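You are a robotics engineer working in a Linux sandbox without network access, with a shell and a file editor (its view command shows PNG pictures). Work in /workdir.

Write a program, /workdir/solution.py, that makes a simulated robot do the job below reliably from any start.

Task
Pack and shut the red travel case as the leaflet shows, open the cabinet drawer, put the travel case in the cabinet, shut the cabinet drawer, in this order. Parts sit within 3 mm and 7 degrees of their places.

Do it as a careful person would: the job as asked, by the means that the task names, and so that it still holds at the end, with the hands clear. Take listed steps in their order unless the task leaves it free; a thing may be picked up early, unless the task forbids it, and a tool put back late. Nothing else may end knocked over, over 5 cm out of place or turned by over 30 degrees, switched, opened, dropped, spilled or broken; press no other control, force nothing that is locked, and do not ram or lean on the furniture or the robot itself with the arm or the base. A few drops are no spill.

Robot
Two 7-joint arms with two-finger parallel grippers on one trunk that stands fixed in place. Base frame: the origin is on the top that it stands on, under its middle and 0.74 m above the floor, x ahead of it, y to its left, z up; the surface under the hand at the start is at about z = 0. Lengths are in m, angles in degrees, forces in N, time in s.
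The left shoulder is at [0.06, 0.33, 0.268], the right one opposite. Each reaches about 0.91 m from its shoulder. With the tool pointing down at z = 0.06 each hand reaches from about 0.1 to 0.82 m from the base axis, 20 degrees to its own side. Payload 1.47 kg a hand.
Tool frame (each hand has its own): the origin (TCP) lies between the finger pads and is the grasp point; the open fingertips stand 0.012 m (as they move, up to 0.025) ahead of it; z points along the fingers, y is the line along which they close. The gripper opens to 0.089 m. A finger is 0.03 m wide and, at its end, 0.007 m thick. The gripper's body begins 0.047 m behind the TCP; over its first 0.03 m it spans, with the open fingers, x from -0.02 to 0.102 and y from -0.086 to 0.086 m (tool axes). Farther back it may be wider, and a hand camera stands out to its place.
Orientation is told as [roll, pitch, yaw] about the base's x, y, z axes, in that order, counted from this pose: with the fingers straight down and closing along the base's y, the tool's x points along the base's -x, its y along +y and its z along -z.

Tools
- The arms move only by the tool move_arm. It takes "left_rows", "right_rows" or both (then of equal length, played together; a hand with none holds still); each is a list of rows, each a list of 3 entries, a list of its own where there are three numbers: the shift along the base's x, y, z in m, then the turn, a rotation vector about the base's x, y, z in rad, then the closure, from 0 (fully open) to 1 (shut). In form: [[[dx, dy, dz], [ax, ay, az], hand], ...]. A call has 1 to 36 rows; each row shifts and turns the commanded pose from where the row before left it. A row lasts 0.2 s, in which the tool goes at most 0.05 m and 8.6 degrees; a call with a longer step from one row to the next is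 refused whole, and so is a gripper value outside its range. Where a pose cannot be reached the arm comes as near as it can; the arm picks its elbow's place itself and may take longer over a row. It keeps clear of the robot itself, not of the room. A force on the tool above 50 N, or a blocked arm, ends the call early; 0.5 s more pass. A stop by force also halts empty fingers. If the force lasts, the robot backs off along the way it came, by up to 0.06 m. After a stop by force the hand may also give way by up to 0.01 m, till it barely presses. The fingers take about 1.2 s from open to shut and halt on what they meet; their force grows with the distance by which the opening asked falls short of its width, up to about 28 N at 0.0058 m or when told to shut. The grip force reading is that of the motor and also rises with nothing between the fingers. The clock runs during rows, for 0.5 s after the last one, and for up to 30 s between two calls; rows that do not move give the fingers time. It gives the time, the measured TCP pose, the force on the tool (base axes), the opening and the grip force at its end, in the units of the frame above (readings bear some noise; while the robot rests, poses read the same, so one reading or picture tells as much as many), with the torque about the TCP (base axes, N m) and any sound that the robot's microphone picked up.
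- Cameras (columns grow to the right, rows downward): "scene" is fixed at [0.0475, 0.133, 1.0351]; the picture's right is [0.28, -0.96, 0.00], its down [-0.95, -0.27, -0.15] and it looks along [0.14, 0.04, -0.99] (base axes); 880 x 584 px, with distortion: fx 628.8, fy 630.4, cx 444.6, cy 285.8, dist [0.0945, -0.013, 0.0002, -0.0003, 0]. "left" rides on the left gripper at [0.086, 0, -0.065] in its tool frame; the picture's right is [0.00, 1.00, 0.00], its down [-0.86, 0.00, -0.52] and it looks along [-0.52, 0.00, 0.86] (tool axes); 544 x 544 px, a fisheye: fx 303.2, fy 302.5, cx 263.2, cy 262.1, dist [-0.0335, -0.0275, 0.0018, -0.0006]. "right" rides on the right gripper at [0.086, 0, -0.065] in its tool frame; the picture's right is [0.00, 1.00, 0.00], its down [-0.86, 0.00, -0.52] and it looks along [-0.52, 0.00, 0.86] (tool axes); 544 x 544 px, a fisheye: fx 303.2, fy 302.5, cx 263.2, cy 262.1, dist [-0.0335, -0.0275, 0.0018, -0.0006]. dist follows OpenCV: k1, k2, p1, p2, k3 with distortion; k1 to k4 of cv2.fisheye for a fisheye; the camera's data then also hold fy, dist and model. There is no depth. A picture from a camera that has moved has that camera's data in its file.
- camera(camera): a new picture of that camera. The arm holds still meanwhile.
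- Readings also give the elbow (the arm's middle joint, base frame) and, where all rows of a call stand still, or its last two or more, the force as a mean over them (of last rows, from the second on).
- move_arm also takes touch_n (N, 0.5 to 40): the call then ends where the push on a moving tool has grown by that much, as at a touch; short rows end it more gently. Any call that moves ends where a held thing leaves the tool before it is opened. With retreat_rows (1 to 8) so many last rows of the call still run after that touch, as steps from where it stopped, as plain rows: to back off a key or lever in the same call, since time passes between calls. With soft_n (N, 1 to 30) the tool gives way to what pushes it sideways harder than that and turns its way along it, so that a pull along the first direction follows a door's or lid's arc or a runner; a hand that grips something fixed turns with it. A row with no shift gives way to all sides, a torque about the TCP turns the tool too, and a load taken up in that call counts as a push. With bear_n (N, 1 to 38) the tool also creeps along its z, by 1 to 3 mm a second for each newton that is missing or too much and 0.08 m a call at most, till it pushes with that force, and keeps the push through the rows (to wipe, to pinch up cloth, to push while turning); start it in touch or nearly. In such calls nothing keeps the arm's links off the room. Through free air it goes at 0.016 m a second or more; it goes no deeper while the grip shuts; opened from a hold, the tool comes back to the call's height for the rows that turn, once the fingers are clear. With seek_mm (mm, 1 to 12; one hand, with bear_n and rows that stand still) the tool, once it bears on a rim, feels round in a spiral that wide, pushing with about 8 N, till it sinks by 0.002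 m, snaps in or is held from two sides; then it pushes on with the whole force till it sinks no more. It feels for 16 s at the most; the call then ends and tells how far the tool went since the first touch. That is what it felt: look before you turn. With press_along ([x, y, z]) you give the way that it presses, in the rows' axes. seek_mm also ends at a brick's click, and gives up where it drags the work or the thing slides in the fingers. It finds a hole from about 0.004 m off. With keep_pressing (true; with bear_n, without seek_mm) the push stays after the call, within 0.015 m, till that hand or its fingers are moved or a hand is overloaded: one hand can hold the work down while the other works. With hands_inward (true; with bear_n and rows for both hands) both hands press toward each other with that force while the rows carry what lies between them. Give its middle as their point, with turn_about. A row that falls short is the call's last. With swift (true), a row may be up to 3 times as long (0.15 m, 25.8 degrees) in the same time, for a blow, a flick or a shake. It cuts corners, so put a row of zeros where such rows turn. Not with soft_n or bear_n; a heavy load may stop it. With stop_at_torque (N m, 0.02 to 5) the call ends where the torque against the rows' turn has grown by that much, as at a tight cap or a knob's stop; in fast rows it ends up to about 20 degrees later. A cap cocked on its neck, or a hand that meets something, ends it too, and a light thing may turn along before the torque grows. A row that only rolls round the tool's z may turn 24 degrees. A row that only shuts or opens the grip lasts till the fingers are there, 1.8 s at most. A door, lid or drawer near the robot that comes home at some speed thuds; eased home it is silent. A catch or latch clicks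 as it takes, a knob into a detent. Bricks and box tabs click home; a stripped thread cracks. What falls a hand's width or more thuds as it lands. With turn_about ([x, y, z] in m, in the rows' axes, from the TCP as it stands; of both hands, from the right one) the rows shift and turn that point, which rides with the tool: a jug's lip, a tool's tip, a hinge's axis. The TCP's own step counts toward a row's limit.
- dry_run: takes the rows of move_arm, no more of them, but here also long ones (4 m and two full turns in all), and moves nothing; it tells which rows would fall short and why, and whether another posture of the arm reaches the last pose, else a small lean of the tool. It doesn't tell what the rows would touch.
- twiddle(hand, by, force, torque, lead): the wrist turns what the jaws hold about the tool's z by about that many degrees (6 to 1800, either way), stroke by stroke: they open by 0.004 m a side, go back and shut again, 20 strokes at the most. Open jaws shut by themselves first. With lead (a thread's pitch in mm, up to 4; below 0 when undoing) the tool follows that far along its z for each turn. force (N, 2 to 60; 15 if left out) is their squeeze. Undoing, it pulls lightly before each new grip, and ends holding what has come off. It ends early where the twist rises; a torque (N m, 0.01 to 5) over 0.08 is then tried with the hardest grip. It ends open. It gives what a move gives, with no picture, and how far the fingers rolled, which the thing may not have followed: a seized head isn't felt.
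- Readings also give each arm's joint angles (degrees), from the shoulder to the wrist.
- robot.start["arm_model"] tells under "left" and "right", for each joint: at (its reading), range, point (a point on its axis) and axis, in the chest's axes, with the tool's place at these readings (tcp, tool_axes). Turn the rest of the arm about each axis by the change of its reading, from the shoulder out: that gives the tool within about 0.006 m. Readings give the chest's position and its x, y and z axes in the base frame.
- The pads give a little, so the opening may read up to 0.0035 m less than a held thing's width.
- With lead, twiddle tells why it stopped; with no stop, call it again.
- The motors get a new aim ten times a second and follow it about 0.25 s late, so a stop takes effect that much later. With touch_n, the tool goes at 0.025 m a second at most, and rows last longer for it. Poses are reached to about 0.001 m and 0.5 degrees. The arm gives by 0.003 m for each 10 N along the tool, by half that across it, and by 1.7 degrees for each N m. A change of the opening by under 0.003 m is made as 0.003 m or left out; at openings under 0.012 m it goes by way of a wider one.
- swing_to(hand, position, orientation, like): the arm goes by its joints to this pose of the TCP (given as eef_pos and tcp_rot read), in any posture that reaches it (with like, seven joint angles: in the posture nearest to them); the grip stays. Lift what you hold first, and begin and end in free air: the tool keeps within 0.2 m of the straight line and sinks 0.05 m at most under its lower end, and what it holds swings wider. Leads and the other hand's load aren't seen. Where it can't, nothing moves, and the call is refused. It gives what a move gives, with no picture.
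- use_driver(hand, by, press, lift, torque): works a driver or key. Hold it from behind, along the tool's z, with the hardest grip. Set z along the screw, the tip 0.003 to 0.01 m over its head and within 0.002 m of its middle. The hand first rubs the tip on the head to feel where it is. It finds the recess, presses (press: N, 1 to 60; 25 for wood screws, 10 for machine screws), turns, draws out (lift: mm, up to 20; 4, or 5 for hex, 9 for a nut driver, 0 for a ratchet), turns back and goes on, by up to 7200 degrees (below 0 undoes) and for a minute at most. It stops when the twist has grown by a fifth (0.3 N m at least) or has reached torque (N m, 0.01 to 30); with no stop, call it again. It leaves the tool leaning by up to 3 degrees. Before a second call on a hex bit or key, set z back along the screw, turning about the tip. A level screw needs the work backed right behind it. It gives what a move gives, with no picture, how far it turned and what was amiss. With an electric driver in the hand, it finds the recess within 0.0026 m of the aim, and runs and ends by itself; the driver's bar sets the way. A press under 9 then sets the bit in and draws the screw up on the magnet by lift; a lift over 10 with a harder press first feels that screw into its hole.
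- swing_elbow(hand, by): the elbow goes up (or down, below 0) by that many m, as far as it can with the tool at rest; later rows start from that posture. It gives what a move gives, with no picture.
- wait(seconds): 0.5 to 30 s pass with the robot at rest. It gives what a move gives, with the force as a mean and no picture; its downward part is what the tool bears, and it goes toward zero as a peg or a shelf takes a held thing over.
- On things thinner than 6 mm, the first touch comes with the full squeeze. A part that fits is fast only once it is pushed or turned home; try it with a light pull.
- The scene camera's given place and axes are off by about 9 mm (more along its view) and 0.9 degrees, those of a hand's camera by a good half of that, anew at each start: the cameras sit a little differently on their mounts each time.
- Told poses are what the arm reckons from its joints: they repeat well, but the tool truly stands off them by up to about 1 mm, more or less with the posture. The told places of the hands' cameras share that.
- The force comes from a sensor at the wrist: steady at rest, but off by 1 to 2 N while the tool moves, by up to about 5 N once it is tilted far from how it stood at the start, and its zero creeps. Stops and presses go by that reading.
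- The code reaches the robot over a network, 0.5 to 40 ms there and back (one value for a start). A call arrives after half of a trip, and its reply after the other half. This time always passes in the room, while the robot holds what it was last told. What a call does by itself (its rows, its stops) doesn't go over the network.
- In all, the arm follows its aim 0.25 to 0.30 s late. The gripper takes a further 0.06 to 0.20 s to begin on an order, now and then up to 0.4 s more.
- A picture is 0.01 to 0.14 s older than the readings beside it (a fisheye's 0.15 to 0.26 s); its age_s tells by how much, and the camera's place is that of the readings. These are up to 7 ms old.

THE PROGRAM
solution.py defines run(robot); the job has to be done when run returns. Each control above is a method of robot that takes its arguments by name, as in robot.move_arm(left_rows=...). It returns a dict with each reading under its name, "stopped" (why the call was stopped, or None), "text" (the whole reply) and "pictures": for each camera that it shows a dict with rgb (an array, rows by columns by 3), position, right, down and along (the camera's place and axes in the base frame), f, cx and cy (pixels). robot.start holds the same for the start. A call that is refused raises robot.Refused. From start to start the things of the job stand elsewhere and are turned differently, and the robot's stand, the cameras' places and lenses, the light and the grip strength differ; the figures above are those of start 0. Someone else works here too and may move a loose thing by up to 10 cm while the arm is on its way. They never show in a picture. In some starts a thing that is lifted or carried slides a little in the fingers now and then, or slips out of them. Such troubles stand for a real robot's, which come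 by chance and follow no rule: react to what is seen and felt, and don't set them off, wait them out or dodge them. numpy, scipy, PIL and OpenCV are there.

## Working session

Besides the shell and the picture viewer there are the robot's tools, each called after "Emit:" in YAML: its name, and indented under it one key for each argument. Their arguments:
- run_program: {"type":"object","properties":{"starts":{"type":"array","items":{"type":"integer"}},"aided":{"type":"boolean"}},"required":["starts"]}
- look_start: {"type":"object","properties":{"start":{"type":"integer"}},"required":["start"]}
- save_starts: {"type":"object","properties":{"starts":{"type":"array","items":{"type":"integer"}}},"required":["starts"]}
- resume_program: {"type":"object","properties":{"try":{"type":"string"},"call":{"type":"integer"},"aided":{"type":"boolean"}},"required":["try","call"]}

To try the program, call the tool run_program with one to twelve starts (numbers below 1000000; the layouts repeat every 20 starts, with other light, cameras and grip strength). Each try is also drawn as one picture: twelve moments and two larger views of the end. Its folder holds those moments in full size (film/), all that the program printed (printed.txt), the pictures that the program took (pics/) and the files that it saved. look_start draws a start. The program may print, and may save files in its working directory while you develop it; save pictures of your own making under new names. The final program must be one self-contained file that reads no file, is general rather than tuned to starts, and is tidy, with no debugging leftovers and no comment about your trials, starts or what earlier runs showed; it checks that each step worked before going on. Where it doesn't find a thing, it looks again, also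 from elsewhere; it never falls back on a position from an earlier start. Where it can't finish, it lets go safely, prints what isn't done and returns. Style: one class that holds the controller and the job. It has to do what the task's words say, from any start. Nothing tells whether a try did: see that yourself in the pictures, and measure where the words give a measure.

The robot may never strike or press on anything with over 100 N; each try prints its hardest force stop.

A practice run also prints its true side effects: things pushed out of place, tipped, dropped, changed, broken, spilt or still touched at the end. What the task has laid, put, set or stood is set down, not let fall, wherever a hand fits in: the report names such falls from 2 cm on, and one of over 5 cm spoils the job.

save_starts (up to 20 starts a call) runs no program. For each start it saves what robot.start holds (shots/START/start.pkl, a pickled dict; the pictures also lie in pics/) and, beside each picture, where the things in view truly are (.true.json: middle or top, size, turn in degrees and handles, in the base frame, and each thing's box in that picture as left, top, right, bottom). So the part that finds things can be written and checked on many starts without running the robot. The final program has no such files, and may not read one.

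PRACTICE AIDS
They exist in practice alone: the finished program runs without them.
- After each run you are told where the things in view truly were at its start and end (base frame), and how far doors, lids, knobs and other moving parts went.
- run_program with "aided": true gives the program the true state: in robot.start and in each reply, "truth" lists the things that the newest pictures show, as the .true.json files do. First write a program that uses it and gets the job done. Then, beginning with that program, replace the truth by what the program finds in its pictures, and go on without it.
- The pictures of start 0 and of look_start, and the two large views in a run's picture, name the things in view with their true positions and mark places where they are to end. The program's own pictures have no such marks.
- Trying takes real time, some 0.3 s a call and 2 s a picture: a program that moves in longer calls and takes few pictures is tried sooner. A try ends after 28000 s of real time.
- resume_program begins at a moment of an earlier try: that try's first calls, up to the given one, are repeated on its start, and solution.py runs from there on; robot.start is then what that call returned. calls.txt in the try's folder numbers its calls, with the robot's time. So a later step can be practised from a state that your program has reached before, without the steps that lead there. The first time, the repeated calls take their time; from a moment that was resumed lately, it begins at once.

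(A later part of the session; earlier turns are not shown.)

```bash
cd /workdir && cat dev/c_vis.py dev/d_plan.py
```

```text
# ------------------------------------------------------------------------------------- vision

def colours(rgb):
    """How much each pixel has of the colours of the things, balanced on the grey table."""
    image = cv2.GaussianBlur(rgb.astype(np.float32), (0, 0), .7) + 1
    darkest, brightest = image.min(2), image.max(2)
    grey = (darkest > .62 * brightest) & (darkest > 60)
    red, green, blue = np.moveaxis(image / (np.median(image[grey], 0) if grey.any() else 150), 2, 0)
    warm, yellow = np.log(red / green), np.log(green / blue)
    brass = ramp(yellow, .6, .9) * ramp(warm, .55, .4)
    return {'green': green,
            'warm': ramp(warm, .1, .25),
            'red': ramp(warm, .3, .6) * ramp(yellow, .35, .15),
            'pink': ramp(warm, .08, .3) * ramp(yellow, .35, .15),
            'orange': ramp(warm, .3, .55) * ramp(yellow, .12, .35),
            'brass': brass,
            'brown': ramp(warm + yellow, 0, .1) * ramp(warm, .6, .45) * ramp(green, .65, .5),
            'blue': ramp(yellow, -.15, -.35),
            'black': ramp(warm, .6, .3) * ramp(green, .55, .4),
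            'light': np.maximum(ramp(np.maximum(green, blue), .3, .55), brass)}


def make_view(picture, pose, gap, mount):
    """A hand's picture with its colours and the part of it that the gripper leaves free."""
    frame = Rotation.from_matrix([picture['right'], picture['down'], picture['along']]).as_matrix()
    view = {**picture, **colours(picture['rgb']), 'origin': 1000 * np.array(picture['position']),
            'frame': frame, 'mount': mount}
    rows, columns = np.indices(picture['rgb'].shape[:2])
    view['seen'] = np.float32((np.hypot(columns - picture['cx'], rows - picture['cy']) < 295) & (rows < 440))
    tip, inner = fingertip(gap) + 3, gap / 2 - 2
    section = [(inner, tip), (inner + 13, tip), (inner + 22, tip - 35), (85, -47), (inner, -47)]
    for side in (1, -1):
        view['seen'] *= 1 - covered(view, pose[:3] + [[x, side * y, z] for x in (-17, 17) for y, z in section] @ axes(pose).T)
    return view


def covered(view, corners):
    """The pixels that a body with these corners covers."""
    return cv2.fillConvexPoly(0 * view['seen'], cv2.convexHull(np.int32(project(view, corners))), 1)


def masked(view, keep):
    return {**view, 'seen': view['seen'] * keep}


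def on_red(view):
    """A view in which whatever is not the case's lining counts as a tool's colour."""
    return {**view, 'light': 1 - view['red']}


def project(view, points):
    """Fisheye pixels of points; the view's mount corrects the camera's told place and axes."""
    turn = Rotation.from_rotvec(np.radians(view['mount'][3:])).as_matrix()
    x, y, z = np.moveaxis(((points - view['origin']) @ view['frame'].T - view['mount'][:3]) @ turn, -1, 0)
    radius = np.hypot(x, y) + 1e-9
    angle = np.minimum(np.arctan2(radius, z), 1.3)
    scale = angle * np.polyval([*view['dist'][::-1], 1], angle ** 2) / radius
    return np.stack([view['f'] * x * scale + view['cx'], view['fy'] * y * scale + view['cy']], -1)


def top_view(views, colour, points):
    """The mean colour at a grid of points, and which of them any view shows."""
    total = count = 0
    for view in views:
        pixels = project(view, points).astype(np.float32)
        seen = cv2.remap(view['seen'], pixels, None, cv2.INTER_LINEAR)
        total = total + seen * cv2.remap(view[colour].astype(np.float32), pixels, None, cv2.INTER_LINEAR)
        count = count + seen
    return total / np.maximum(count, 1), np.minimum(count, 1)


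def stencils(polygons, rim, cell, radius):
    """Weights over the inside of polygons and over a rim round them."""
    inside = np.zeros((8 * radius + 4,) * 2, np.uint8)
    cv2.fillPoly(inside, [np.int32(np.round(16 * (4 * (p / cell + radius) + 1.5))) for p in polygons], 1, shift=4)
    near = cv2.distanceTransform(1 - inside, cv2.DIST_L2, 5) <= 4 * rim / cell
    masks = [cv2.resize(np.float32(mask), None, fx=.25, fy=.25, interpolation=cv2.INTER_AREA)
             for mask in (inside, near & (inside == 0))]
    return [mask / max(mask.sum(), 1) for mask in masks]


def search(views, layers, centre, reach, yaws, cell, base):
    """The place on a grid round a centre at which the layers of a pattern fit best, and its score."""
    radius = int(max(np.linalg.norm(np.vstack(layer.polygons), axis=1).max() + layer.rim
                     for layer in layers) / cell) + 2
    far_x, far_y = np.broadcast_to(np.int32(np.divide(reach, cell)), 2)
    y, x = cell * np.mgrid[-far_y - radius:far_y + radius + 1, -far_x - radius:far_x + radius + 1]
    parts = []
    for colour, height, polygons, weight, rim in layers:
        image, seen = top_view(views, colour, at(centre, x, y, base + height)[..., :3])
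        if colour == 'light':  # a light tool can't be told from the bare table behind it
            telling = 1 - cv2.morphologyEx(image, cv2.MORPH_OPEN, np.ones((int(8 / cell) * 2 + 1,) * 2))
            image, seen = image * telling, seen * telling
        inside, around = stencils(polygons, rim, cell, radius)
        parts += [(2 * image - seen, weight * inside), (image, -weight * around)] if rim else [(image, weight * inside)]
    scores = []
    for yaw in yaws:
        turn = cv2.getRotationMatrix2D((radius, radius), -float(yaw), 1)
        scores.append(sum(cv2.matchTemplate(image, cv2.warpAffine(weights, turn, weights.shape), cv2.TM_CCORR)
                          for image, weights in parts))
    k, row, column = np.unravel_index(np.argmax(scores), np.shape(scores))
    return shifted(centre, cell * (column - far_x), cell * (row - far_y), yaws[k]), scores[k][row, column]


def match(views, name, centre, reach, spread, base=0.):
    """Where a thing is within a reach and a spread of yaw from a place, and how well it fits (up to 1)."""
    cell, layers = PATTERNS[name]
    place, _ = search(views, layers, centre, reach, np.arange(-spread, spread + 1, 5), 4 * cell, base)
    return search(views, layers, place, 6 * cell, np.arange(-5, 5.1, .5) if spread else [0], cell, base)


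def silhouette(view, stations, place):
    """Pixels and pixel normals of a thing's outline as the camera sees it."""
    x, y, nx, ny, low, high = stations.T
    foot, top, along, outside = project(view, np.array([
        at(place, x, y, low), at(place, x, y, high), at(place, x - ny, y + nx, high),
        at(place, x + nx, y + ny, high)])[..., :3])
    normals = unit((along - top)[:, ::-1] * [-1, 1])
    normals *= np.sign(dot(outside - top, normals))[:, None]
    return np.where((dot(foot - top, normals) > 0)[:, None], foot, top), normals


def trace(view, name, place, span):
    """The edges that a view shows within a span of pixels from a thing's outline."""
    colour, stations = EDGES[name]
    pixels, normals = silhouette(view, stations, place)
    offsets = np.arange(-span, span + .1, .25)
    lines = (pixels[:, None] + offsets[:, None] * normals[:, None]).T[::-1]
    fall = -4 * gaussian_filter1d(map_coordinates(view[colour], lines, order=1), 2, axis=0, order=1)
    best = fall.argmax(0)
    clear = (map_coordinates(view['seen'], lines, order=1).min(0) > .9) & (fall.max(0) > .05)
    clear &= (best > 0) & (best < len(offsets) - 1)
    return stations[clear], (pixels + offsets[best, None] * normals)[clear], normals[clear]


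def solve(views, traces, place, mount, freedom, scale):
    """The place and, as far as it is free, the camera's mount that fit traced edges; and the misfit."""
    def misfits(values):
        trial = mount + freedom * values[3:] * [5, 5, 5, .5, .5, .5]
        return np.concatenate([dot(silhouette({**view, 'mount': trial}, stations, place + values[:3])[0] - marks,
                                   normals) for view, (stations, marks, normals) in zip(views, traces)]
                              + [values * np.r_[.01, .01, .01, np.full(6, .3)]])

    result = least_squares(misfits, np.zeros(9), loss='cauchy', f_scale=scale, max_nfev=10 * len(views))
    return (place + result.x[:3], mount + freedom * result.x[3:] * [5, 5, 5, .5, .5, .5],
            np.median(abs(result.fun)))


def fit(view, name, place, freedom=0):
    """Refine a place on a thing's edges. Gives it with the traced edges, or None if they don't fit."""
    mount = view['mount']
    for span in (12, 6, 3, 2):
        edges = trace({**view, 'mount': mount}, name, place, span)
        if len(edges[0]) < 20:
            return None
        place, mount, misfit = solve([view], [edges], place, mount, freedom, max(.5, span / 5))
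    return (place, edges) if misfit < .8 else None


# ----------------------------------------------------------------- where the hands have to go

def sighting(point, span, yaw, pitch):
    """Poses from which the camera sees a point at that distance."""
    return by(at([*point[:2], 0], 0, 0, point[2], yaw, pitch), CAMERA + span * SIGHT)


def hinge_grip(case, x, flip):
    return at(case, x, 0, 34, flip)


def rest_grip(rest, end, flip):
    """Across the ends of the rails."""
    return at(rest, 0, 103 * end, 32, 90 + flip)


def withdrawal(pose, way):
    """From a grip back along the fingers, then up."""
    back = by(pose, [0, 0, way])
    return [back, raised(back, 35)]


def holder(case, x, z):
    """With the fingertips over the case's front end, leaning away from it."""
    return by(at(case, x, 0, z, 0, -25), [0, 0, fingertip(58)])


def lid_grip(case, lifted, side):
    """With a corner of the fingertips on the lid's end wall, when the lid is lifted by that angle."""
    cos, sin = np.cos(np.radians(lifted)), np.sin(np.radians(lifted))
    pitch = side * (46 + 8 * side - lifted)
    return by(at(case, 68.7, 36 * cos + 5.2 * sin, HINGE + 36 * sin - 5.2 * cos, 90 * side, pitch),
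              [-15 * side, 0, 25.2])


def lid_arcs(case, step):
    """For either way round of the hand: a pose over the lid, the grips that raise it, and two that leave it."""
    arcs = [[lid_grip(case, lifted, side) for lifted in range(0, 103, step)] for side in (1, -1)]
    return np.array([[raised(grips[0], 40), *grips, *withdrawal(grips[-1], 18)] for grips in arcs])


def astride(case, ajar, flip):
    """The pose and gap with a finger on either side of the edge of a lid that is ajar by that angle."""
    cos, sin = np.cos(np.radians(ajar)), np.sin(np.radians(ajar))
    gap = (10 * cos + HINGE) / sin + 4
    return at(case, 35, gap / 2 - 57 * cos - 1, HINGE + 57 * sin - 10 + fingertip(gap), flip), gap


def body_grip(shut, base, flip, pitch):
    """Across the shut case, down over the walls of its lower half."""
    return by(at(shut, 0, 0, base + 8.5, flip, pitch), [0, 0, fingertip(56)])


def drawer_grips():
    """Grips in the drawer's frame, as (pose, gap before, width, least opening of the drawer)."""
    knob = [(by(at([0, 0, 0], 0, -118, 44, 90 * side, -side * lean, roll), [0, 0, 12]), 45, 22, 0)
            for side, lean, roll in product((1, -1), (10, 25), (0, 20, -20, 35, -35))]
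    panel = [(by(at([0, 0, 0], x, -83.5, 64, flip, pitch), [0, 0, 25]), 30, 12, 50)
             for x, flip, pitch in product((0, 70, -70), (0, 180), (0, 25))]
    return knob + panel


def packing_room(case, things):
    """The least margin of both hands' work at the open case."""
    work = [('left', holder(case, -72, 13)), ('right', at(case, 41, 0, 75))]
    work += [('right', at(case, x, y, 32, yaw)) for y in (-40, 40) for x, yaw in ((45, 0), (55, -90), (12, -90))]
    return np.min([room(hand, pose, things) for hand, pose in work]
                  + [clearance(footprint('case', case), things).min(-1)], 0)


def lid_room(hand, case, things):
    """The margin of a hand that raises and lowers the lid."""
    raising = room(hand, lid_arcs(case, 17), things).min(1)
    lowering = [room(hand, astride(case, 30, flip)[0], things) for flip in (0, 180)]
    return np.minimum(np.max(raising, 0), np.max(lowering, 0))


def drawer_strokes(cabinet, out, goal, things):
    """Ways to slide the drawer toward a goal as (hand, poses, gap, width, how far out at the end),
    first those that get farthest and have most room."""
    stops, strokes = np.linspace(out, goal, 12), []
    for hand, (grip, gap, width, least) in product(SIDE, drawer_grips()):
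        poses = at(shifted(cabinet, 0, -stops), *grip)
        margins = np.minimum.accumulate(np.min([room(hand, poses, things), room(hand, withdrawal(poses, 45)[1], things),
                                                np.where(stops < least, -1, 30)], 0))
        most = (margins > 0).sum()
        for count in range(most, 1, -3):
            worth = count + margins[count - 1] / 20 - abs(grip[5]) / 100
            strokes.append((-worth, (hand, poses[:count], gap, width, stops[count - 1])))
    return [stroke for _, stroke in sorted(strokes, key=lambda entry: entry[0])]


def drawer_limit(cabinet):
    """How far the drawer can come out without meeting a column of the robot."""
    stops = np.arange(DRAWER_TRAVEL + 1)
    free = np.min([distance(np.array([x, y, 0]), 'drawer', shifted(cabinet, 0, -stops)) - radius
                   for x, y, radius in COLUMNS], 0)
    return stops[free > -13].max(initial=0)


def berth_in_drawer(cabinet, out):
    """The place for the shut case at which a hand fits between the drawer's front and the cabinet."""
    return shifted(cabinet, 0, -163 + min((DRAWER_TRAVEL - out) / 2, 8))


def body_room(hand, shut, base, things):
    """The margin of the best grip across the shut case."""
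    return np.max([room(hand, body_grip(shut, base, flip, pitch), things)
                   for flip, pitch in product((0, 180), BODY_PITCHES)], 0)


def picking_room(rest, things):
    return np.min([room('right', at(rest, 35, y, z), things) for y in (-80, 0, 80) for z in (43, 90)], 0)


def sweep(start, goal):
    """Places along a straight slide, in the last but one axis."""
    return start + np.linspace(0, 1, 7)[:, None] * (goal - start)[..., None, :]


def spots(yaws):
    return grid(range(150, 451, 20), range(-260, 261, 20), yaws).T
```

```bash
cd /workdir && sed -n 1,370p dev/e_job.py
```

```text
class Job:
    """The controller of the two arms and the steps of the job."""

    def __init__(self, robot):
        self.robot = robot
        self.readings = robot.start
        self.aim = {hand: self.pose(hand) for hand in SIDE}
        self.opening = {hand: self.gap(hand) for hand in SIDE}
        self.mount = {hand: np.zeros(6) for hand in SIDE}
        self.load = {hand: [] for hand in SIDE}  # points of what a hand holds, in its tool frame
        self.level = 0.  # the table's height as the right arm tells it
        self.things = {}  # the places of all that stands on the table
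        self.home = None  # where the rest belongs, once it is moved aside
        self.laid = set()  # the tools that have left the rest

    # ------------------------------------------------------------------------------ controller

    def pose(self, hand):
        return np.r_[1000 * np.array(self.readings[hand + '_eef_pos']), self.readings[hand + '_tcp_rot'][::-1]]

    def gap(self, hand):
        return 1000 * self.readings[hand + '_finger_gap']

    def rows(self, hand, poses, pace, turn_pace):
        rows, last = [], self.aim[hand]
        closure = float(np.clip(1 - self.opening[hand] / FULL_GAP, 0, 1))
        for pose in poses:
            shift, turn = pose[:3] - last[:3], Rotation.from_matrix(axes(pose) @ axes(last).T).as_rotvec()
            count = int(max(np.linalg.norm(shift) / pace, np.degrees(np.linalg.norm(turn)) / turn_pace)) + 1
            rows += [[(shift / count / 1000).tolist(), (turn / count).tolist(), closure]] * count
            last = pose
        return rows

    def move(self, hand, poses, pace=45., touch=None):
        """Go through poses at so many mm a row. With touch, stop at that force and tell whether it came."""
        poses = np.atleast_2d(poses)
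        rows = self.rows(hand, poses, pace, min(pace, 8.3))
        self.aim[hand] = poses[-1]
        for first in range(0, len(rows), 36):
            limits = {'touch_n': touch} if touch else {}
            reply = self.readings = self.robot.move_arm(**{hand + '_rows': rows[first:first + 36]}, **limits)
            if reply['stopped'] or 'short by' in reply['text']:
                self.aim[hand] = self.pose(hand)
                if touch and 'as much as was asked' in str(reply['stopped']):
                    return True
                raise Setback(f"the {hand} arm stopped: {reply['stopped'] or 'out of reach'}")
        return False

    def trim(self, hand, tolerance=.3):
        """Take out what the tool still stands off its aim."""
        goal, pose = self.aim[hand], self.pose(hand)
        if np.linalg.norm(goal[:3] - pose[:3]) > tolerance:
            self.aim[hand] = pose
            self.move(hand, goal)

    def fingers(self, hand, gap):
        if gap != self.opening[hand]:
            self.opening[hand] = gap
            self.move(hand, self.aim[hand])
        return self.gap(hand)

    def reaches(self, hand, poses):
        poses = poses[np.unique(np.linspace(0, len(poses) - 1, 36).round().astype(int))]
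        return 'short' not in self.robot.dry_run(**{hand + '_rows': self.rows(hand, poses, np.inf, np.inf)})['text']

    def swing(self, hand, pose, joints):
        """Go to a pose by the joints, with the upper arm untwisted and the last four joints near these."""
        azimuth = bearing(hand, posture(hand, pose)[0] + SHOULDER[hand])
        self.readings = self.robot.swing_to(hand=hand, position=(pose[:3] / 1000).tolist(),
                                            orientation=pose[:2:-1].tolist(), like=[-SIDE[hand] * azimuth, 0, 0, *joints])
        self.aim[hand] = self.pose(hand)

    def untwist(self, hand):
        """Undo the twist that the upper arm gathers as it moves, which would narrow its reach."""
        joints = self.readings[hand + '_joint angles']
        if abs(joints[2]) > 45 and not len(self.load[hand]):
            with suppress(Setback, self.robot.Refused):
                self.move(hand, raised(self.aim[hand], 60 - np.clip(hand_clearance(self.aim[hand], self.things), 20, 60)))
                self.swing(hand, self.aim[hand], joints[3:])

    def route(self, hand, goal, then=()):
        """A way to a pose over the top of things, or None unless that and the poses to follow are in reach."""
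        ways, other = [], self.aim[OTHER[hand]]
        for way, cost in routes(hand, self.aim[hand], goal):
            apart = hands_apart(way, other) - min(hands_apart(self.aim[hand], other) - 8, 25)
            lack = np.maximum(10 - np.minimum(room(hand, way, self.things, self.load[hand]), apart), 0)
            cruise = way[way[:, 2] == way[:, 2].max()]
            if lack.max() < 22 and hand_clearance(cruise, self.things, self.load[hand]).min() > 1:
                ways.append((cost + lack.max() + lack.mean(), [*way, goal]))
        ways.sort(key=lambda entry: entry[0])
        return next((way for _, way in ways[:5] if self.reaches(hand, np.array([*way, *then]))), None)

    def travel(self, hand, goal, then=(), pace=45.):
        """Go to a pose if there is a route, and tell whether there was."""
        way = self.route(hand, goal, then)
        if way:
            self.move(hand, way, pace)
            self.trim(hand, 1.2)
        return bool(way)

    def approach(self, hand, plans, but=(), cost=0., pace=45.):
        """Of several plans (option, step, pose), go to the start of the best one and give its index."""
        self.untwist(hand)
        plans = np.array(plans, ndmin=3)
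        turn = np.array([abs(winding(hand, plan[0]) - winding(hand, self.aim[hand])).max() for plan in plans])
        margins = room(hand, plans, self.obstacles(*but)).min(1)
        for index in np.argsort(cost + turn / 30 - np.minimum(margins, 15))[:6]:
            if margins[index] > -12 and self.travel(hand, plans[index, 0], plans[index, 1:], pace):
                return index
        raise Setback(f'the {hand} arm finds no way there')

    def obstacles(self, *but):
        return {name: place for name, place in self.things.items() if name not in but}

    def park(self, hand):
        if np.linalg.norm(self.aim[hand][:3] - PARK[hand][:3]) > 20:
            self.approach(hand, PARK[hand])

    def touch_down(self, hand, pose):
        """Feel for a surface that the tool should meet at this pose; give the height at the touch."""
        if self.move(hand, raised(pose, 4), 5, touch=2) or not self.move(hand, raised(pose, -5), 1, touch=1.5):
            raise Setback('a surface is not where it seems')
        return self.pose(hand)[2]

    def grasp(self, hand, pose, gap, width):
        """Come down on a thing with the fingers at that gap, and close them on its width."""
        self.fingers(hand, gap)
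        if self.move(hand, pose, 5, touch=3) and np.linalg.norm(self.aim[hand][:3] - pose[:3]) > min(width / 5, 4):
            raise Setback('the fingers met something on the way down')
        if not max(width - 4, .8) < self.fingers(hand, 0) < width + 2.5:
            self.release(hand, gap)
            raise Setback('the grip missed')

    def release(self, hand, gap, rise=40):
        self.load[hand] = []
        self.fingers(hand, gap)
        self.move(hand, raised(self.aim[hand], np.array([12, rise])), 12)

    def take_along(self, hand, name):
        """Count a thing to the hand that has grasped it, no longer to the table."""
        points = footprint(name, self.things[name])
        self.load[hand] = (points - self.aim[hand][:3]) @ axes(self.aim[hand])
        return self.things.pop(name)

    def let_go(self):
        """Set down what is held where it is, and lift the hands off."""
        for hand in SIDE:
            self.aim[hand] = self.pose(hand)
            if len(self.load[hand]):
                self.move(hand, raised(self.aim[hand], 27 - self.aim[hand][2]), 4, touch=3)
            if self.aim[hand][2] < 110 or len(self.load[hand]):
                self.release(hand, self.gap(hand) + 8 if self.opening[hand] == 0 else self.opening[hand], 60)

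    # --------------------------------------------------------------------------------- looking

    def picture(self, hand):
        self.readings = self.robot.wait(seconds=.6)
        picture = self.robot.camera(camera=hand)['pictures'][hand]
        return make_view(picture, self.pose(hand), self.gap(hand), self.mount[hand])

    def look(self, hand, point, span):
        """A view from straight above a point, with little turning of the hand."""
        turn, pitch = grid(range(-180, 180, 20), (18, 6, 30))
        poses = by(at([*point[:2], self.aim[hand][3]], 0, 0, point[2] + span, turn, pitch), CAMERA)
        self.approach(hand, poses[:, None], cost=abs(pitch - 18) / 4)
        return self.picture(hand)

    def locate(self, hand, name, span=160, base=0.):
        """Look closely at a thing, following it if it has been moved. Gives the last view."""
        for far in (0, 1, 0, 1, 0):
            known = self.things[name]
            view = self.look(hand, [*known[:2], base + 10], span + 150 * far)
            place = self.recognise(view, name, known, 60 + 100 * far, base)
            if place is not None:
                self.things[name] = place
                if not far and np.linalg.norm(place[:2] - known[:2]) < 30:
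                    return view
        raise Setback(f'the {name} is not to be seen')

    def recognise(self, view, name, near, reach, base=0.):
        """The place of a thing if a view shows it within a reach of a place, else None."""
        place, score = match([view], name, near, reach, 60, base)
        if score < .3:
            return None
        if name in EDGES:
            place, _ = fit(view, name, place, not view['mount'].any()) or (None, None)
        return place

    def follow_case(self, view):
        """Update the open case's place from a view, or from a new one. Gives the view that showed it."""
        place = self.recognise(view, 'case', self.things['case'], 25)
        if place is None:
            return self.locate('right', 'case')
        self.things['case'] = place
        return view

    def survey(self):
        """Find the things from high above, from more places as long as one is missing."""
        views = [make_view(self.robot.start['pictures'][hand], self.aim[hand], self.gap(hand), self.mount[hand])
                 for hand in SIDE] if self.readings is self.robot.start else []
        for hand in SIDE:
            self.move(hand, raised(self.aim[hand], max(330 - self.aim[hand][2], 0)))
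        for count, (hand, x, y) in enumerate(LOOKOUTS):
            if count > 1:
                self.park(OTHER[hand])
            pose = np.array([x, y, 330., 180, 15, 0])
            self.swing(hand, pose, [110, 0, 80, -SIDE[hand] * bearing(hand, pose)])
            views.append(self.picture(hand))
            if count > 0:
                found = {name: match(views, name, np.array([400., 0, -90]), (600, 350), spread)
                         for name, spread in (('case', 180), ('rest', 180), ('cabinet', 80), ('leaflet', 60))}
                self.things = {name: place for name, (place, score) in found.items() if score > .25}
                if len(self.things) == len(found):
                    self.things['drawer'] = self.things['cabinet']
                    return
        raise Setback('not seen: ' + ', '.join(name for name in found if name not in self.things))

    def calibrate(self, hand):
        """Find how the hand's camera truly sits, from views of the open case from all sides."""
        self.park(OTHER[hand])
        self.mount[hand][:] = 0
        self.locate(hand, 'case', 190)
        views, traces = [], []
        for twist, span, pitch, aside in ((260, 170, 18, 55), (260, 170, 18, -55), (180, 240, 18, 0),
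                                          (100, 170, 18, 55), (100, 170, 18, -55), (150, 150, 0, 0)):
            point = np.r_[self.things['case'][:2], 10]
            turn, lean = grid((0, 20, -20, 45, -45), (0, 12, -12, 25, -25))
            poses = by(sighting(point, span, bearing(hand, point) - twist + turn, pitch + lean), [0, aside, 0])
            self.approach(hand, poses[:, None], cost=abs(turn) / 8 + abs(lean) / 4)
            views.append(self.picture(hand))
            found = fit(views[-1], 'case', match(views[-1:], 'case', self.things['case'], 20, 5)[0], 1)
            if not found:
                raise Setback('the case does not show clearly')
            traces.append(found[1])
        place, mount, misfit = solve(views, traces, self.things['case'], self.mount[hand], 1, .5)
        if misfit > .45:
            raise Setback('the views of the case disagree')
        self.things['case'], self.mount[hand][:] = place, mount

    # ----------------------------------------------------------------------------- making room

    def plan_table(self):
        """Places for the case and the rest at which the hands have room, moving both little."""
        fixed, case, rest = self.obstacles('case', 'rest'), self.things['case'], self.things['rest']
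        cases = np.vstack([case, spots(range(-140, -39, 10))])
        case_worth = np.minimum(packing_room(cases, fixed), 22) - 100 * (abs(wrap(cases[:, 2] + 90)) > 51)
        case_worth += np.clip(np.max([lid_room(hand, cases, fixed) for hand in SIDE], 0), 0, 15) / 3
        case_worth[0] += 4
        rests = np.vstack([rest, rest + grid(range(-100, 241, 20), range(-300, 161, 20), range(-60, 61, 20)).T])
        rests = rests[(picking_room(rests, fixed) > 0) | (np.arange(len(rests)) == 0)]
        slides = sweep(rest, rests)
        dragging = np.max([room('right', rest_grip(slides, end, flip), fixed).min(1)
                           for end, flip in product((1, -1), (0, 180))], 0)
        dragging = np.minimum(dragging, clearance(footprint('rest', slides[:, 1:]), fixed).min((1, 2)) + 5)
        dragging[0] = np.inf
        rest_worth = np.minimum(np.minimum(picking_room(rests, fixed), dragging), 22)
        rest_worth -= np.linalg.norm((rests - rest) * [1, 1, 3], axis=1) / 50
        rest_worth[0] += 8
        cases, case_worth = cases[case_worth > 0], case_worth[case_worth > 0]
        keep = np.argsort(-rest_worth)[:300]
        rests, rest_worth = rests[keep], rest_worth[keep]
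        if not len(cases):
            raise Setback('there is no room to work at the case')
        apart = np.array([distance(footprint('case', cases), 'rest', place).min(-1) for place in rests])
        worth = rest_worth[:, None] + case_worth + np.minimum(apart - 30, 0)
        r, c = np.unravel_index(worth.argmax(), worth.shape)
        return cases[c], rests[r]

    def arrange(self):
        """Bring the case and the rest to where the two hands can work on them."""
        self.park('left')
        self.locate('right', 'rest', 230)
        case, rest = self.plan_table()
        if np.linalg.norm(rest - self.things['rest']) > 1:
            swept = footprint('rest', sweep(self.things['rest'], rest)).reshape(-1, 3)
            if distance(swept, 'case', self.things['case']).min() < 15:
                asides = np.vstack([case, spots(case[2:])])
                free = np.min([distance(swept, 'case', asides[:, None]).min(-1) - 10,
                               room('right', hinge_grip(asides, 5, 0), self.obstacles('case')),
                               clearance(footprint('case', asides), self.obstacles('case')).min(-1)], 0)
                self.move_case(asides[np.argmax(np.minimum(free, 15) - np.linalg.norm(asides - case, axis=1) / 50)])
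            self.drag_rest(rest)
        self.move_case(case)

    def move_case(self, goal):
        """Carry the open case by its hinge, beside the tools if it holds any."""
        for _ in range(3):
            self.locate('right', 'case')
            off = self.things['case'] - goal
            if np.linalg.norm(off[:2]) < 8 and abs(wrap(off[2])) < 5:
                return
            x, flip = grid((38,) if self.laid else (5, 38, -48), (0, 180))
            here, there = hinge_grip(self.things['case'], x, flip), hinge_grip(goal, x, flip)
            plans = np.stack([raised(here, 25), here], 1)
            ending = np.minimum(room('right', there, self.obstacles('case')), 15)
            index = self.approach('right', plans, ['case'], abs(x) / 10 - ending)
            self.grasp('right', here[index], 26, 7)
            self.carry('right', 'case', goal, there[index], 15)
            self.release('right', 22)
        raise Setback('the case does not stay where it is put')

    def carry(self, hand, name, goal, pose, height):
        """Lift the grasped case, take it to a place and lower it till it stands."""
        width = self.gap(hand)
        self.take_along(hand, name)
        try:
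            self.move(hand, raised(self.aim[hand], 12), 5)
            self.approach(hand, raised(pose, height), [name, 'drawer', 'cabinet'], pace=25)
            if abs(self.gap(hand) - width) > 3:
                raise Setback('the case has slipped')
            self.move(hand, raised(pose, -2), 3, touch=3)
        finally:
            self.things[name] = goal + np.r_[self.aim[hand][:2] - pose[:2], self.aim[hand][3] - pose[3]]

    def drag_rest(self, goal):
        """Slide the rest over the table by the end of its rails."""
        for _ in range(3):
            self.locate('right', 'rest', 230)
            start = self.things['rest']
            if np.linalg.norm(start - goal) < 8:
                return
            plans = [rest_grip(sweep(start, goal), end, flip) for end, flip in product((1, -1), (0, 180))]
            plan = plans[self.approach('right', [[raised(plan[0], 30), *plan] for plan in plans], ['rest'])]
            self.grasp('right', plan[0], 62, 41)
            self.home = start if self.home is None else self.home
            self.things['rest'] = goal
            self.move('right', plan, 5, touch=12)
            self.release('right', 55)
        raise Setback('the rest does not stay where it is put')

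    # --------------------------------------------------------------------------------- packing

    def feel_level(self):
        """Touch the floor of the case, to know heights as the right arm tells them."""
        self.fingers('right', 0)
        pose = at(self.things['case'], 35, -29, BASE_FLOOR + fingertip(0))
        self.approach('right', [raised(pose, 20), pose], ['case'])
        self.level = self.touch_down('right', pose) - pose[2]
        self.release('right', 30)

    def pack(self, tool):
        """Bring a tool from the rest under its loop."""
        self.park('left')
        if tool.name not in self.laid:
            self.pick(tool)
            self.lay(tool)
        self.push_home(tool)

    def pick(self, tool):
        grip_x, grip_z = tool.grip
        for _ in range(3):
            berth = shifted(self.things['rest'], 0, tool.berth)
            self.approach('right', at(berth, grip_x, 0, 90))
            self.fingers('right', tool.width + 14)
            view = self.picture('right')
            place, score = match([view], tool.name, berth, (8, 8), 10, RAIL_TOP)
            if score > .35:
                break
            self.locate('right', 'rest', 230)
        else:
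            raise Setback(f'the {tool.name} is not to be seen')
        gap = tool.width + 14
        pose = at(place, 28, 0, RAIL_TOP + fingertip(gap))
        self.move('right', raised(pose, 12), 15)
        rail = self.touch_down('right', pose)
        pose = at(place, grip_x, 0, rail + grip_z)
        self.move('right', [raised(self.aim['right'], 1), at(place, grip_x, 0, rail + max(grip_z, 1)), pose], 8)
        self.grasp('right', pose, gap, tool.width)
        depth = self.pose('right')[2] - rail + fingertip(gap)
```

```bash
cd /workdir && sed -n 371,722p dev/e_job.py
```

```text
        self.load['right'] = [[x, 0, depth] for x in (grip_x + tool.length / 2, grip_x - tool.length / 2)]
        self.move('right', raised(pose, 20), 6)

    def tip_in_hand(self, view, tool):
        """The underside of the held tool's tip, in the tool frame."""
        pose, depth = self.pose('right'), self.load['right'][0][2]
        held = np.r_[pose[:2], pose[3]]
        place, score = match([on_red(view)], tool.name, shifted(held, -tool.grip[0]), (8, 2), 0, pose[2] - depth)
        if score < .25 or self.gap('right') < max(tool.width - 4, .8):
            raise Setback(f'the {tool.name} is not in the hand as it should be')
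        x, y = local(held, shifted(place, -tool.length / 2))
        return np.array([-x, y, depth])

    def lay(self, tool):
        """Slide the tip of the held tool into its loop and let it lie on the case's floor."""
        self.approach('right', at(self.things['case'], 68, -28.8, 64), pace=35)
        view = self.picture('right')
        tip = self.tip_in_hand(view, tool)
        if self.follow_case(view) is not view:
            self.approach('right', at(self.things['case'], 68, -28.8, 64), pace=35)
        floor = tool.floor + self.level
        depth, first, last, skew = tool.feed

        def tip_at(inside, z, pitch=first, yaw=.7 * skew):
            return by(at(self.things['case'], LOOP_MOUTH - inside, tool.lane, z, yaw, pitch), tip)

        self.move('right', tip_at(-3, floor + 4), 10)
        self.trim('right')
        self.move('right', tip_at(-3, floor - 1), 1, touch=1.5)
        if self.move('right', [tip_at(min(depth, 14), floor - .5), tip_at(depth, floor - .3, last, skew)], 2, touch=5):
            self.move('right', raised(self.aim['right'], .5))
        self.laid.add(tool.name)
        self.release('right', max(12, tool.width + 3.5))

    def lie_of(self, view, tool):
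        """The place of a tool in or near its lane, in the case's frame."""
        case = self.things['case']
        lining = at(case, *grid(np.linspace(-66, 66, 5), np.sign(tool.lane) * np.array([4, 53.5]), [RIM]))
        loop = at(case, *grid((-27.5, -16), (tool.lane - 9, tool.lane + 9), (tool.floor, tool.floor + tool.height + 2)))
        view = masked(on_red(view), covered(view, lining[:, :3]) * (1 - covered(view, loop[:, :3])))
        place, score = match([view], tool.name, shifted(case, 0, tool.lane), (34, 5), 10, tool.floor)
        if score < .2:
            raise Setback(f'the {tool.name} is not in its lane')
        return np.r_[local(case, place), wrap(place[2] - case[2])]

    def push_home(self, tool):
        """Push a laid tool through its loop till it is seen to be in its place. The pushes aim
        a little short, since a tool is hard to bring back."""
        goal = LOOP_X + tool.heel[0]
        for count in range(7):
            view = self.follow_case(self.look('right', at(self.things['case'], -5, tool.lane, 10)[:3], 150))
            lie = self.lie_of(view, tool)
            left = lie[0] - LOOP_X
            if left < 1.2 + .2 * count and np.hypot(left, lie[1] - tool.lane) < 2.4 and abs(lie[2]) < 5.5:
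                return
            if count and abs(left) < 6:
                goal -= left - .7
            if left < 0 or lie[0] + tool.heel[0] > 58:
                self.drag(tool, lie, 1.5 - left if left < 0 else -15)
            else:
                self.push(tool, lie, goal)
        raise Setback(f'the {tool.name} does not go into its place')

    @contextmanager
    def case_held(self, forward):
        """Have the left hand bear on the case: on its front rims against a forward push, else
        on the floor behind them, between the lanes."""
        over = holder(self.things['case'], -72 if forward else -49.5, 25)
        away = by(over, [0, 0, 45])
        self.fingers('left', 58 if forward else 34)
        self.approach('left', [away, over], ['case'])
        self.move('left', over, 15)
        if not self.move('left', raised(over, -17), 1.5, touch=3):
            raise Setback('the left hand missed the case')
        self.move('left', raised(self.aim['left'], -3))
        yield
        self.move('left', [over, away], 12)
        self.park('left')

    def push(self, tool, lie, goal):
        """Push a tool's rear end to a goal with the back of a finger, steering it onto the middle
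        of its lane. A rear end close to the wall is started with the other finger outside the wall."""
        heel_x, heel_y, _ = shifted(lie, tool.heel[0])
        gap, goal = (0, goal) if heel_x < 50 else (24, 42)
        start = heel_x + min(((53.4 if gap == 0 else 60.4) - heel_x) / 2, 5)
        steer = np.clip(1.45 * (tool.lane - heel_y), -9, 9)
        y = np.sign(tool.lane) * np.clip(abs(tool.lane) - 4, 21 + abs(steer) / 2, 36 - abs(steer) / 2)
        z = tool.floor + tool.heel[1] + self.level + fingertip(gap)
        xs = np.array([start, start, heel_x, (heel_x + 3 * goal) / 4, goal]) + FINGER + gap / 2
        plans = np.array([at(self.things['case'], xs, y + steer * np.array([-.5, -.5, -.5, .5, .5]),
                             z + np.array([15, 0, 0, 0, 0]), yaw) for yaw in (-90, 90)])
        plan = plans[self.approach('right', plans, ['case'])]
        ahead = unit(plan[2] - plan[1])
        self.fingers('right', gap)
        with self.case_held(True):
            self.trim('right')
            for _ in range(4):
                if not self.move('right', plan[1], 2, touch=2):
                    break
                plan[2:, 2] = self.aim['right'][2] + .4
                if plan[2, 2] < z + tool.height + .5:
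                    break
                plan[1] += 1.2 * ahead
                plan[2:, 2] = z
                self.move('right', [raised(self.aim['right'], 2), raised(plan[1], 11)], 4)
            self.move('right', plan[2:], 3, touch=12)
            back = self.aim['right'] - 2 * ahead
            self.move('right', [back, raised(back, 25)], 12)

    def drag(self, tool, lie, way):
        """Slide a tool along its lane with an edge of the fingertips pressed on its back."""
        x, y, _ = shifted(lie, min(tool.heel[0] - 5, 55 - lie[0]))
        z = tool.floor + tool.height + self.level
        turn, lean = grid((0, 20, -20, 35, -35), (25, 15))[..., None]
        plans = by(at(self.things['case'], x + np.array([0, 0, way]), y, z + np.array([15, 0, 0]), 180 + turn, -lean),
                   [14, 0, fingertip(0)])
        plan = plans[self.approach('right', plans, ['case'], (abs(turn) / 5 - lean / 2)[:, 0])]
        self.fingers('right', 0)
        with self.case_held(way < 0):
            self.trim('right')
            plan[1:, 2] = self.touch_down('right', plan[1]) - 5
            self.move('right', plan[1:], 2)
            for _ in range(2):
                self.move('right', self.aim['right'] + (plan[2] - self.pose('right')) * [1, 1, 0, 0, 0, 0], 2)
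            self.move('right', raised(self.aim['right'], np.array([6, 25])), 8)

    # --------------------------------------------------------------------------------- the lid

    def shut_case(self):
        """Swing the lid over and press it home, till the case is seen and felt to be shut."""
        hand = 'right'
        for _ in range(4):
            seen = self.sight_case(hand)
            if seen == 'case':
                hand = self.make_room_for_lid()
                self.raise_lid(hand)
            elif seen and self.press_lid(hand):
                return
            self.lower_lid(hand)
        raise Setback('the lid does not shut')

    def sight_case(self, hand):
        """Look at the case and keep it under the name of the state that it is seen in. Gives that
        name, or None if it looks neither open nor shut, as when its lid stands."""
        self.park(OTHER[hand])
        state = 'case' if 'case' in self.things else 'shut case'
        hinge = shifted(self.things[state], 0, HALF * (state == 'shut case'))
        for span, reach in ((220, 60), (340, 170)):
            view = self.look(hand, at(hinge, 0, -15, 10)[:3], span)
            for name, place in (('case', hinge), ('shut case', shifted(hinge, 0, -HALF))):
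                place = self.recognise(view, name, place, reach)
                if place is not None:
                    self.things = {**self.obstacles('case', 'shut case'), name: place}
                    return name
        if state == 'case':
            raise Setback('the case is not to be seen')

    def make_room_for_lid(self):
        """Move the case if no hand has room to swing its lid. Gives the hand that is to do it."""
        others, case = self.obstacles('case'), self.things['case']
        cases = np.vstack([case, spots(range(-180, 180, 15))])
        margins = np.array([lid_room(hand, cases, others) for hand in SIDE])
        free = np.minimum(clearance(footprint('case', cases), others).min(-1) - 10,
                          np.max([room('right', hinge_grip(cases, 38, flip), others) for flip in (0, 180)], 0))
        effort = np.linalg.norm(cases[:, :2] - case[:2], axis=1) + abs(wrap(cases[:, 2] - case[2]))
        worth = np.minimum(np.minimum(margins, free), 22) - effort / 30
        worth[:, 0] = margins[:, 0] + 18
        for side, index in zip(*np.unravel_index(np.argsort(-worth, None)[:8], worth.shape)):
            hand = list(SIDE)[side]
            self.park(OTHER[hand])
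            if any(self.route(hand, arc[0], arc) for arc in lid_arcs(cases[index], 6)
                   if room(hand, arc, others).min() > 0):
                if index:
                    self.park('left')
                    self.move_case(cases[index])
                return hand
        raise Setback('there is no room to swing the lid')

    def raise_lid(self, hand):
        """Pinch the lid's end wall and swing it up till it stands."""
        self.park(OTHER[hand])
        self.locate(hand, 'case')
        case = self.things['case']
        arcs = lid_arcs(case, 6)
        arc = arcs[self.approach(hand, arcs, ['case'])]
        self.grasp(hand, arc[1], 13, 2.5)
        self.things = {**self.obstacles('case'), 'shut case': shifted(case, 0, -HALF)}
        self.move(hand, arc[2:-2], 5, touch=10)
        self.fingers(hand, 13)
        self.move(hand, withdrawal(self.aim[hand], 18), 12)

    def lower_lid(self, hand):
        """With a finger on either side of the standing lid's edge, tip it over and ease it down."""
        hinge = shifted(self.things['shut case'], 0, HALF)
        starts = at(hinge, 35, -3, 62, np.array([0, 180]))
        flip = 180 * self.approach(hand, np.stack([raised(starts, 50), starts], 1), ['shut case'])
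        self.fingers(hand, 80)
        if self.move(hand, starts[flip // 180], 6, touch=3):
            raise Setback('the fingers met the lid on the way down')
        self.fingers(hand, 45)
        for ajar in (78, 66, 54, 44, 36, 30, 25, 21):
            pose, self.opening[hand] = astride(hinge, ajar, flip)
            self.move(hand, pose, 4)
        aside = raised(self.aim[hand], 0)
        aside[:2] = shifted(np.r_[aside[:2], hinge[2]], 0, -5)[:2]
        self.move(hand, [aside, raised(aside, 50)], 4)

    def press_lid(self, hand, base=0.):
        """Press on the lid near its clasp, and tell whether it lies as low as a shut lid does."""
        self.fingers(hand, 0)
        poses = at(self.things['shut case'], 0, -8, base + SHUT_HEIGHT + fingertip(0), np.arange(0, 360, 90))
        pose = poses[self.approach(hand, np.stack([raised(poses, 60), poses], 1), ['shut case', 'drawer'])]
        shut = not self.move(hand, raised(pose, 4), 5, touch=3) and self.move(hand, raised(pose, -5), 1.5, touch=3)
        if shut:
            self.move(hand, raised(self.aim[hand], -3), 1.5)
        self.move(hand, raised(pose, 60), 15)
        return shut

    # ----------------------------------------------------------------------------- the cabinet

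    def out(self):
        return -local(self.things['cabinet'], self.things['drawer'])[1]

    def read_drawer(self, hand):
        """Look where the cabinet stands and how far its drawer is out."""
        self.park(OTHER[hand])
        for span, reach in ((290, 30), (350, 120), (250, 120)):
            view = self.look(hand, at(self.things['cabinet'], 0, -85 - self.out() / 2, 44)[:3], span)
            cabinet = self.recognise(view, 'cabinet', self.things['cabinet'], reach)
            if cabinet is not None:
                for part, y, out, play, least in (('drawer', -88, 78, 62, .45), ('knob', -112, 8, 10, .22)):
                    place, score = match([view], part, shifted(cabinet, 0, y - out), (0, play), 0)
                    if score > least:
                        out = np.clip(y - local(cabinet, place)[1], 0, DRAWER_TRAVEL)
                        self.things.update(cabinet=cabinet, drawer=shifted(cabinet, 0, -out))
                        return
        raise Setback('the drawer is not to be seen')

    def clear_drawers_way(self):
        """Have the shut case lie clear of the drawer, where a hand that reaches into it can take it."""
        self.read_drawer('left')
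        cabinet = self.things['cabinet']
        out = drawer_limit(cabinet)
        others = {**self.obstacles('shut case'), 'drawer': shifted(cabinet, 0, -out)}
        places = np.vstack([self.things['shut case'], spots(range(-90, 90, 30))])
        reaching = [np.minimum(body_room(hand, places, 0, others),
                               body_room(hand, berth_in_drawer(cabinet, out), DRAWER_FLOOR, {})) for hand in SIDE]
        free = np.minimum(np.max(reaching, 0), clearance(footprint('shut case', places), others).min(-1) - 15)
        if free[0] < 8:
            now = self.obstacles('shut case')
            carrying = np.array([body_room(hand, places, 0, now) for hand in SIDE])
            carrying = np.minimum(carrying, carrying[:, :1])
            best = np.argmax(np.minimum(np.minimum(free, carrying.max(0)), 20)
                             - np.linalg.norm(places[:, :2] - places[0, :2], axis=1) / 40)
            hand = list(SIDE)[carrying[:, best].argmax()]
            self.put(hand, places[best], 0, 15)
            self.locate(hand, 'shut case', 200)

    def slide_drawer(self, opening):
        """Pull the drawer out as far as it comes, or push it home; with a new grip where room ends."""
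        hand = 'left'
        for _ in range(5):
            self.read_drawer(hand)
            goal = drawer_limit(self.things['cabinet']) if opening else 0
            if abs(self.out() - goal) < 2.5:
                return
            hand = self.stroke(goal)
        raise Setback('the drawer does not go all the way')

    def stroke(self, goal):
        """Slide the drawer toward a goal with one grip, and give the hand that did it."""
        cabinet, start = self.things['cabinet'], self.out()
        for hand, poses, gap, width, out in drawer_strokes(cabinet, start, goal, self.obstacles('drawer'))[:30]:
            self.park(OTHER[hand])
            self.untwist(hand)
            if self.travel(hand, withdrawal(poses[0], 45)[0], [*poses, *withdrawal(poses[-1], 45)]):
                self.grasp(hand, poses[0], gap, width)
                way, end = unit(poses[-1] - poses[0]), self.aim[hand] + poses[-1] - poses[0]
                self.things['drawer'] = shifted(cabinet, 0, -out)
                if not self.move(hand, end - min(6, abs(out - start)) * way, 5, touch=7):
                    self.move(hand, end + {0: 4, DRAWER_TRAVEL: 2}.get(out, 0) * way, 1, touch=4)
                self.fingers(hand, gap)
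                self.move(hand, withdrawal(self.aim[hand], 45), 15)
                return hand
        raise Setback('no hand reaches the drawer')

    def put(self, hand, goal, base, height):
        """Take the shut case across its width, and set it down at a place from that height."""
        self.park(OTHER[hand])
        self.locate(hand, 'shut case', 200)
        flip, turn, pitch = grid((0, 180), (0, 180), BODY_PITCHES)
        here, there = body_grip(self.things['shut case'], 0, flip, pitch), body_grip(goal, base, flip + turn, pitch)
        ending = np.minimum(room(hand, there, {} if base else self.obstacles('shut case')), 25)
        swing = np.array([abs(winding(hand, a) - winding(hand, b))[0] for a, b in zip(here, there)])
        index = self.approach(hand, np.stack([raised(here, 35), here], 1), ['shut case'], pitch / 10 + swing / 30 - ending)
        self.grasp(hand, here[index], 75, 56)
        self.carry(hand, 'shut case', goal + [0, 0, turn[index]], there[index], height)
        self.release(hand, 63, height + 20)

    def stow_case(self):
        """Set the shut case down in the open drawer."""
        berth = berth_in_drawer(self.things['cabinet'], self.out())
        margins = {hand: min(body_room(hand, self.things['shut case'], 0, self.obstacles('shut case')),
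                             body_room(hand, berth, DRAWER_FLOOR, {})) for hand in SIDE}
        hand = max(margins, key=margins.get)
        self.read_drawer(hand)
        self.put(hand, berth_in_drawer(self.things['cabinet'], self.out()), DRAWER_FLOOR, 66)
        self.locate(hand, 'shut case', 220, DRAWER_FLOOR)
        del self.things['shut case']

    # --------------------------------------------------------------------------------- the job

    def tidy_up(self):
        """Slide the rest back to where it stood, and take the hands away."""
        self.park('left')
        if self.home is not None:
            self.drag_rest(self.home)
        self.park('right')

    def steps(self):
        return [('find the things', self.survey),
                ("calibrate the right hand's camera", partial(self.calibrate, 'right')),
                ('make room to work', self.arrange),
                ('feel the height of the case', self.feel_level),
                ("calibrate the left hand's camera", partial(self.calibrate, 'left')),
                *[(f'pack the {tool.name}', partial(self.pack, tool)) for tool in TOOLS],
                ('shut the case', self.shut_case),
                ("clear the drawer's way", self.clear_drawers_way),
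                ('open the drawer', partial(self.slide_drawer, True)),
                ('put the case in the drawer', self.stow_case),
                ('shut the drawer', partial(self.slide_drawer, False)),
                ('tidy up', self.tidy_up)]

    def run(self):
        steps = self.steps()
        for index, (name, step) in enumerate(steps):
            for _ in range(4):
                try:
                    step()
                    break
                except (Setback, self.robot.Refused) as setback:
                    print(f'{name}: {setback}')
                    with suppress(Setback, self.robot.Refused):
                        self.let_go()
            else:
                print('Not done: ' + ', '.join(name for name, _ in steps[index:]))
                return
        print('Done.')


def run(robot):
    Job(robot).run()
```

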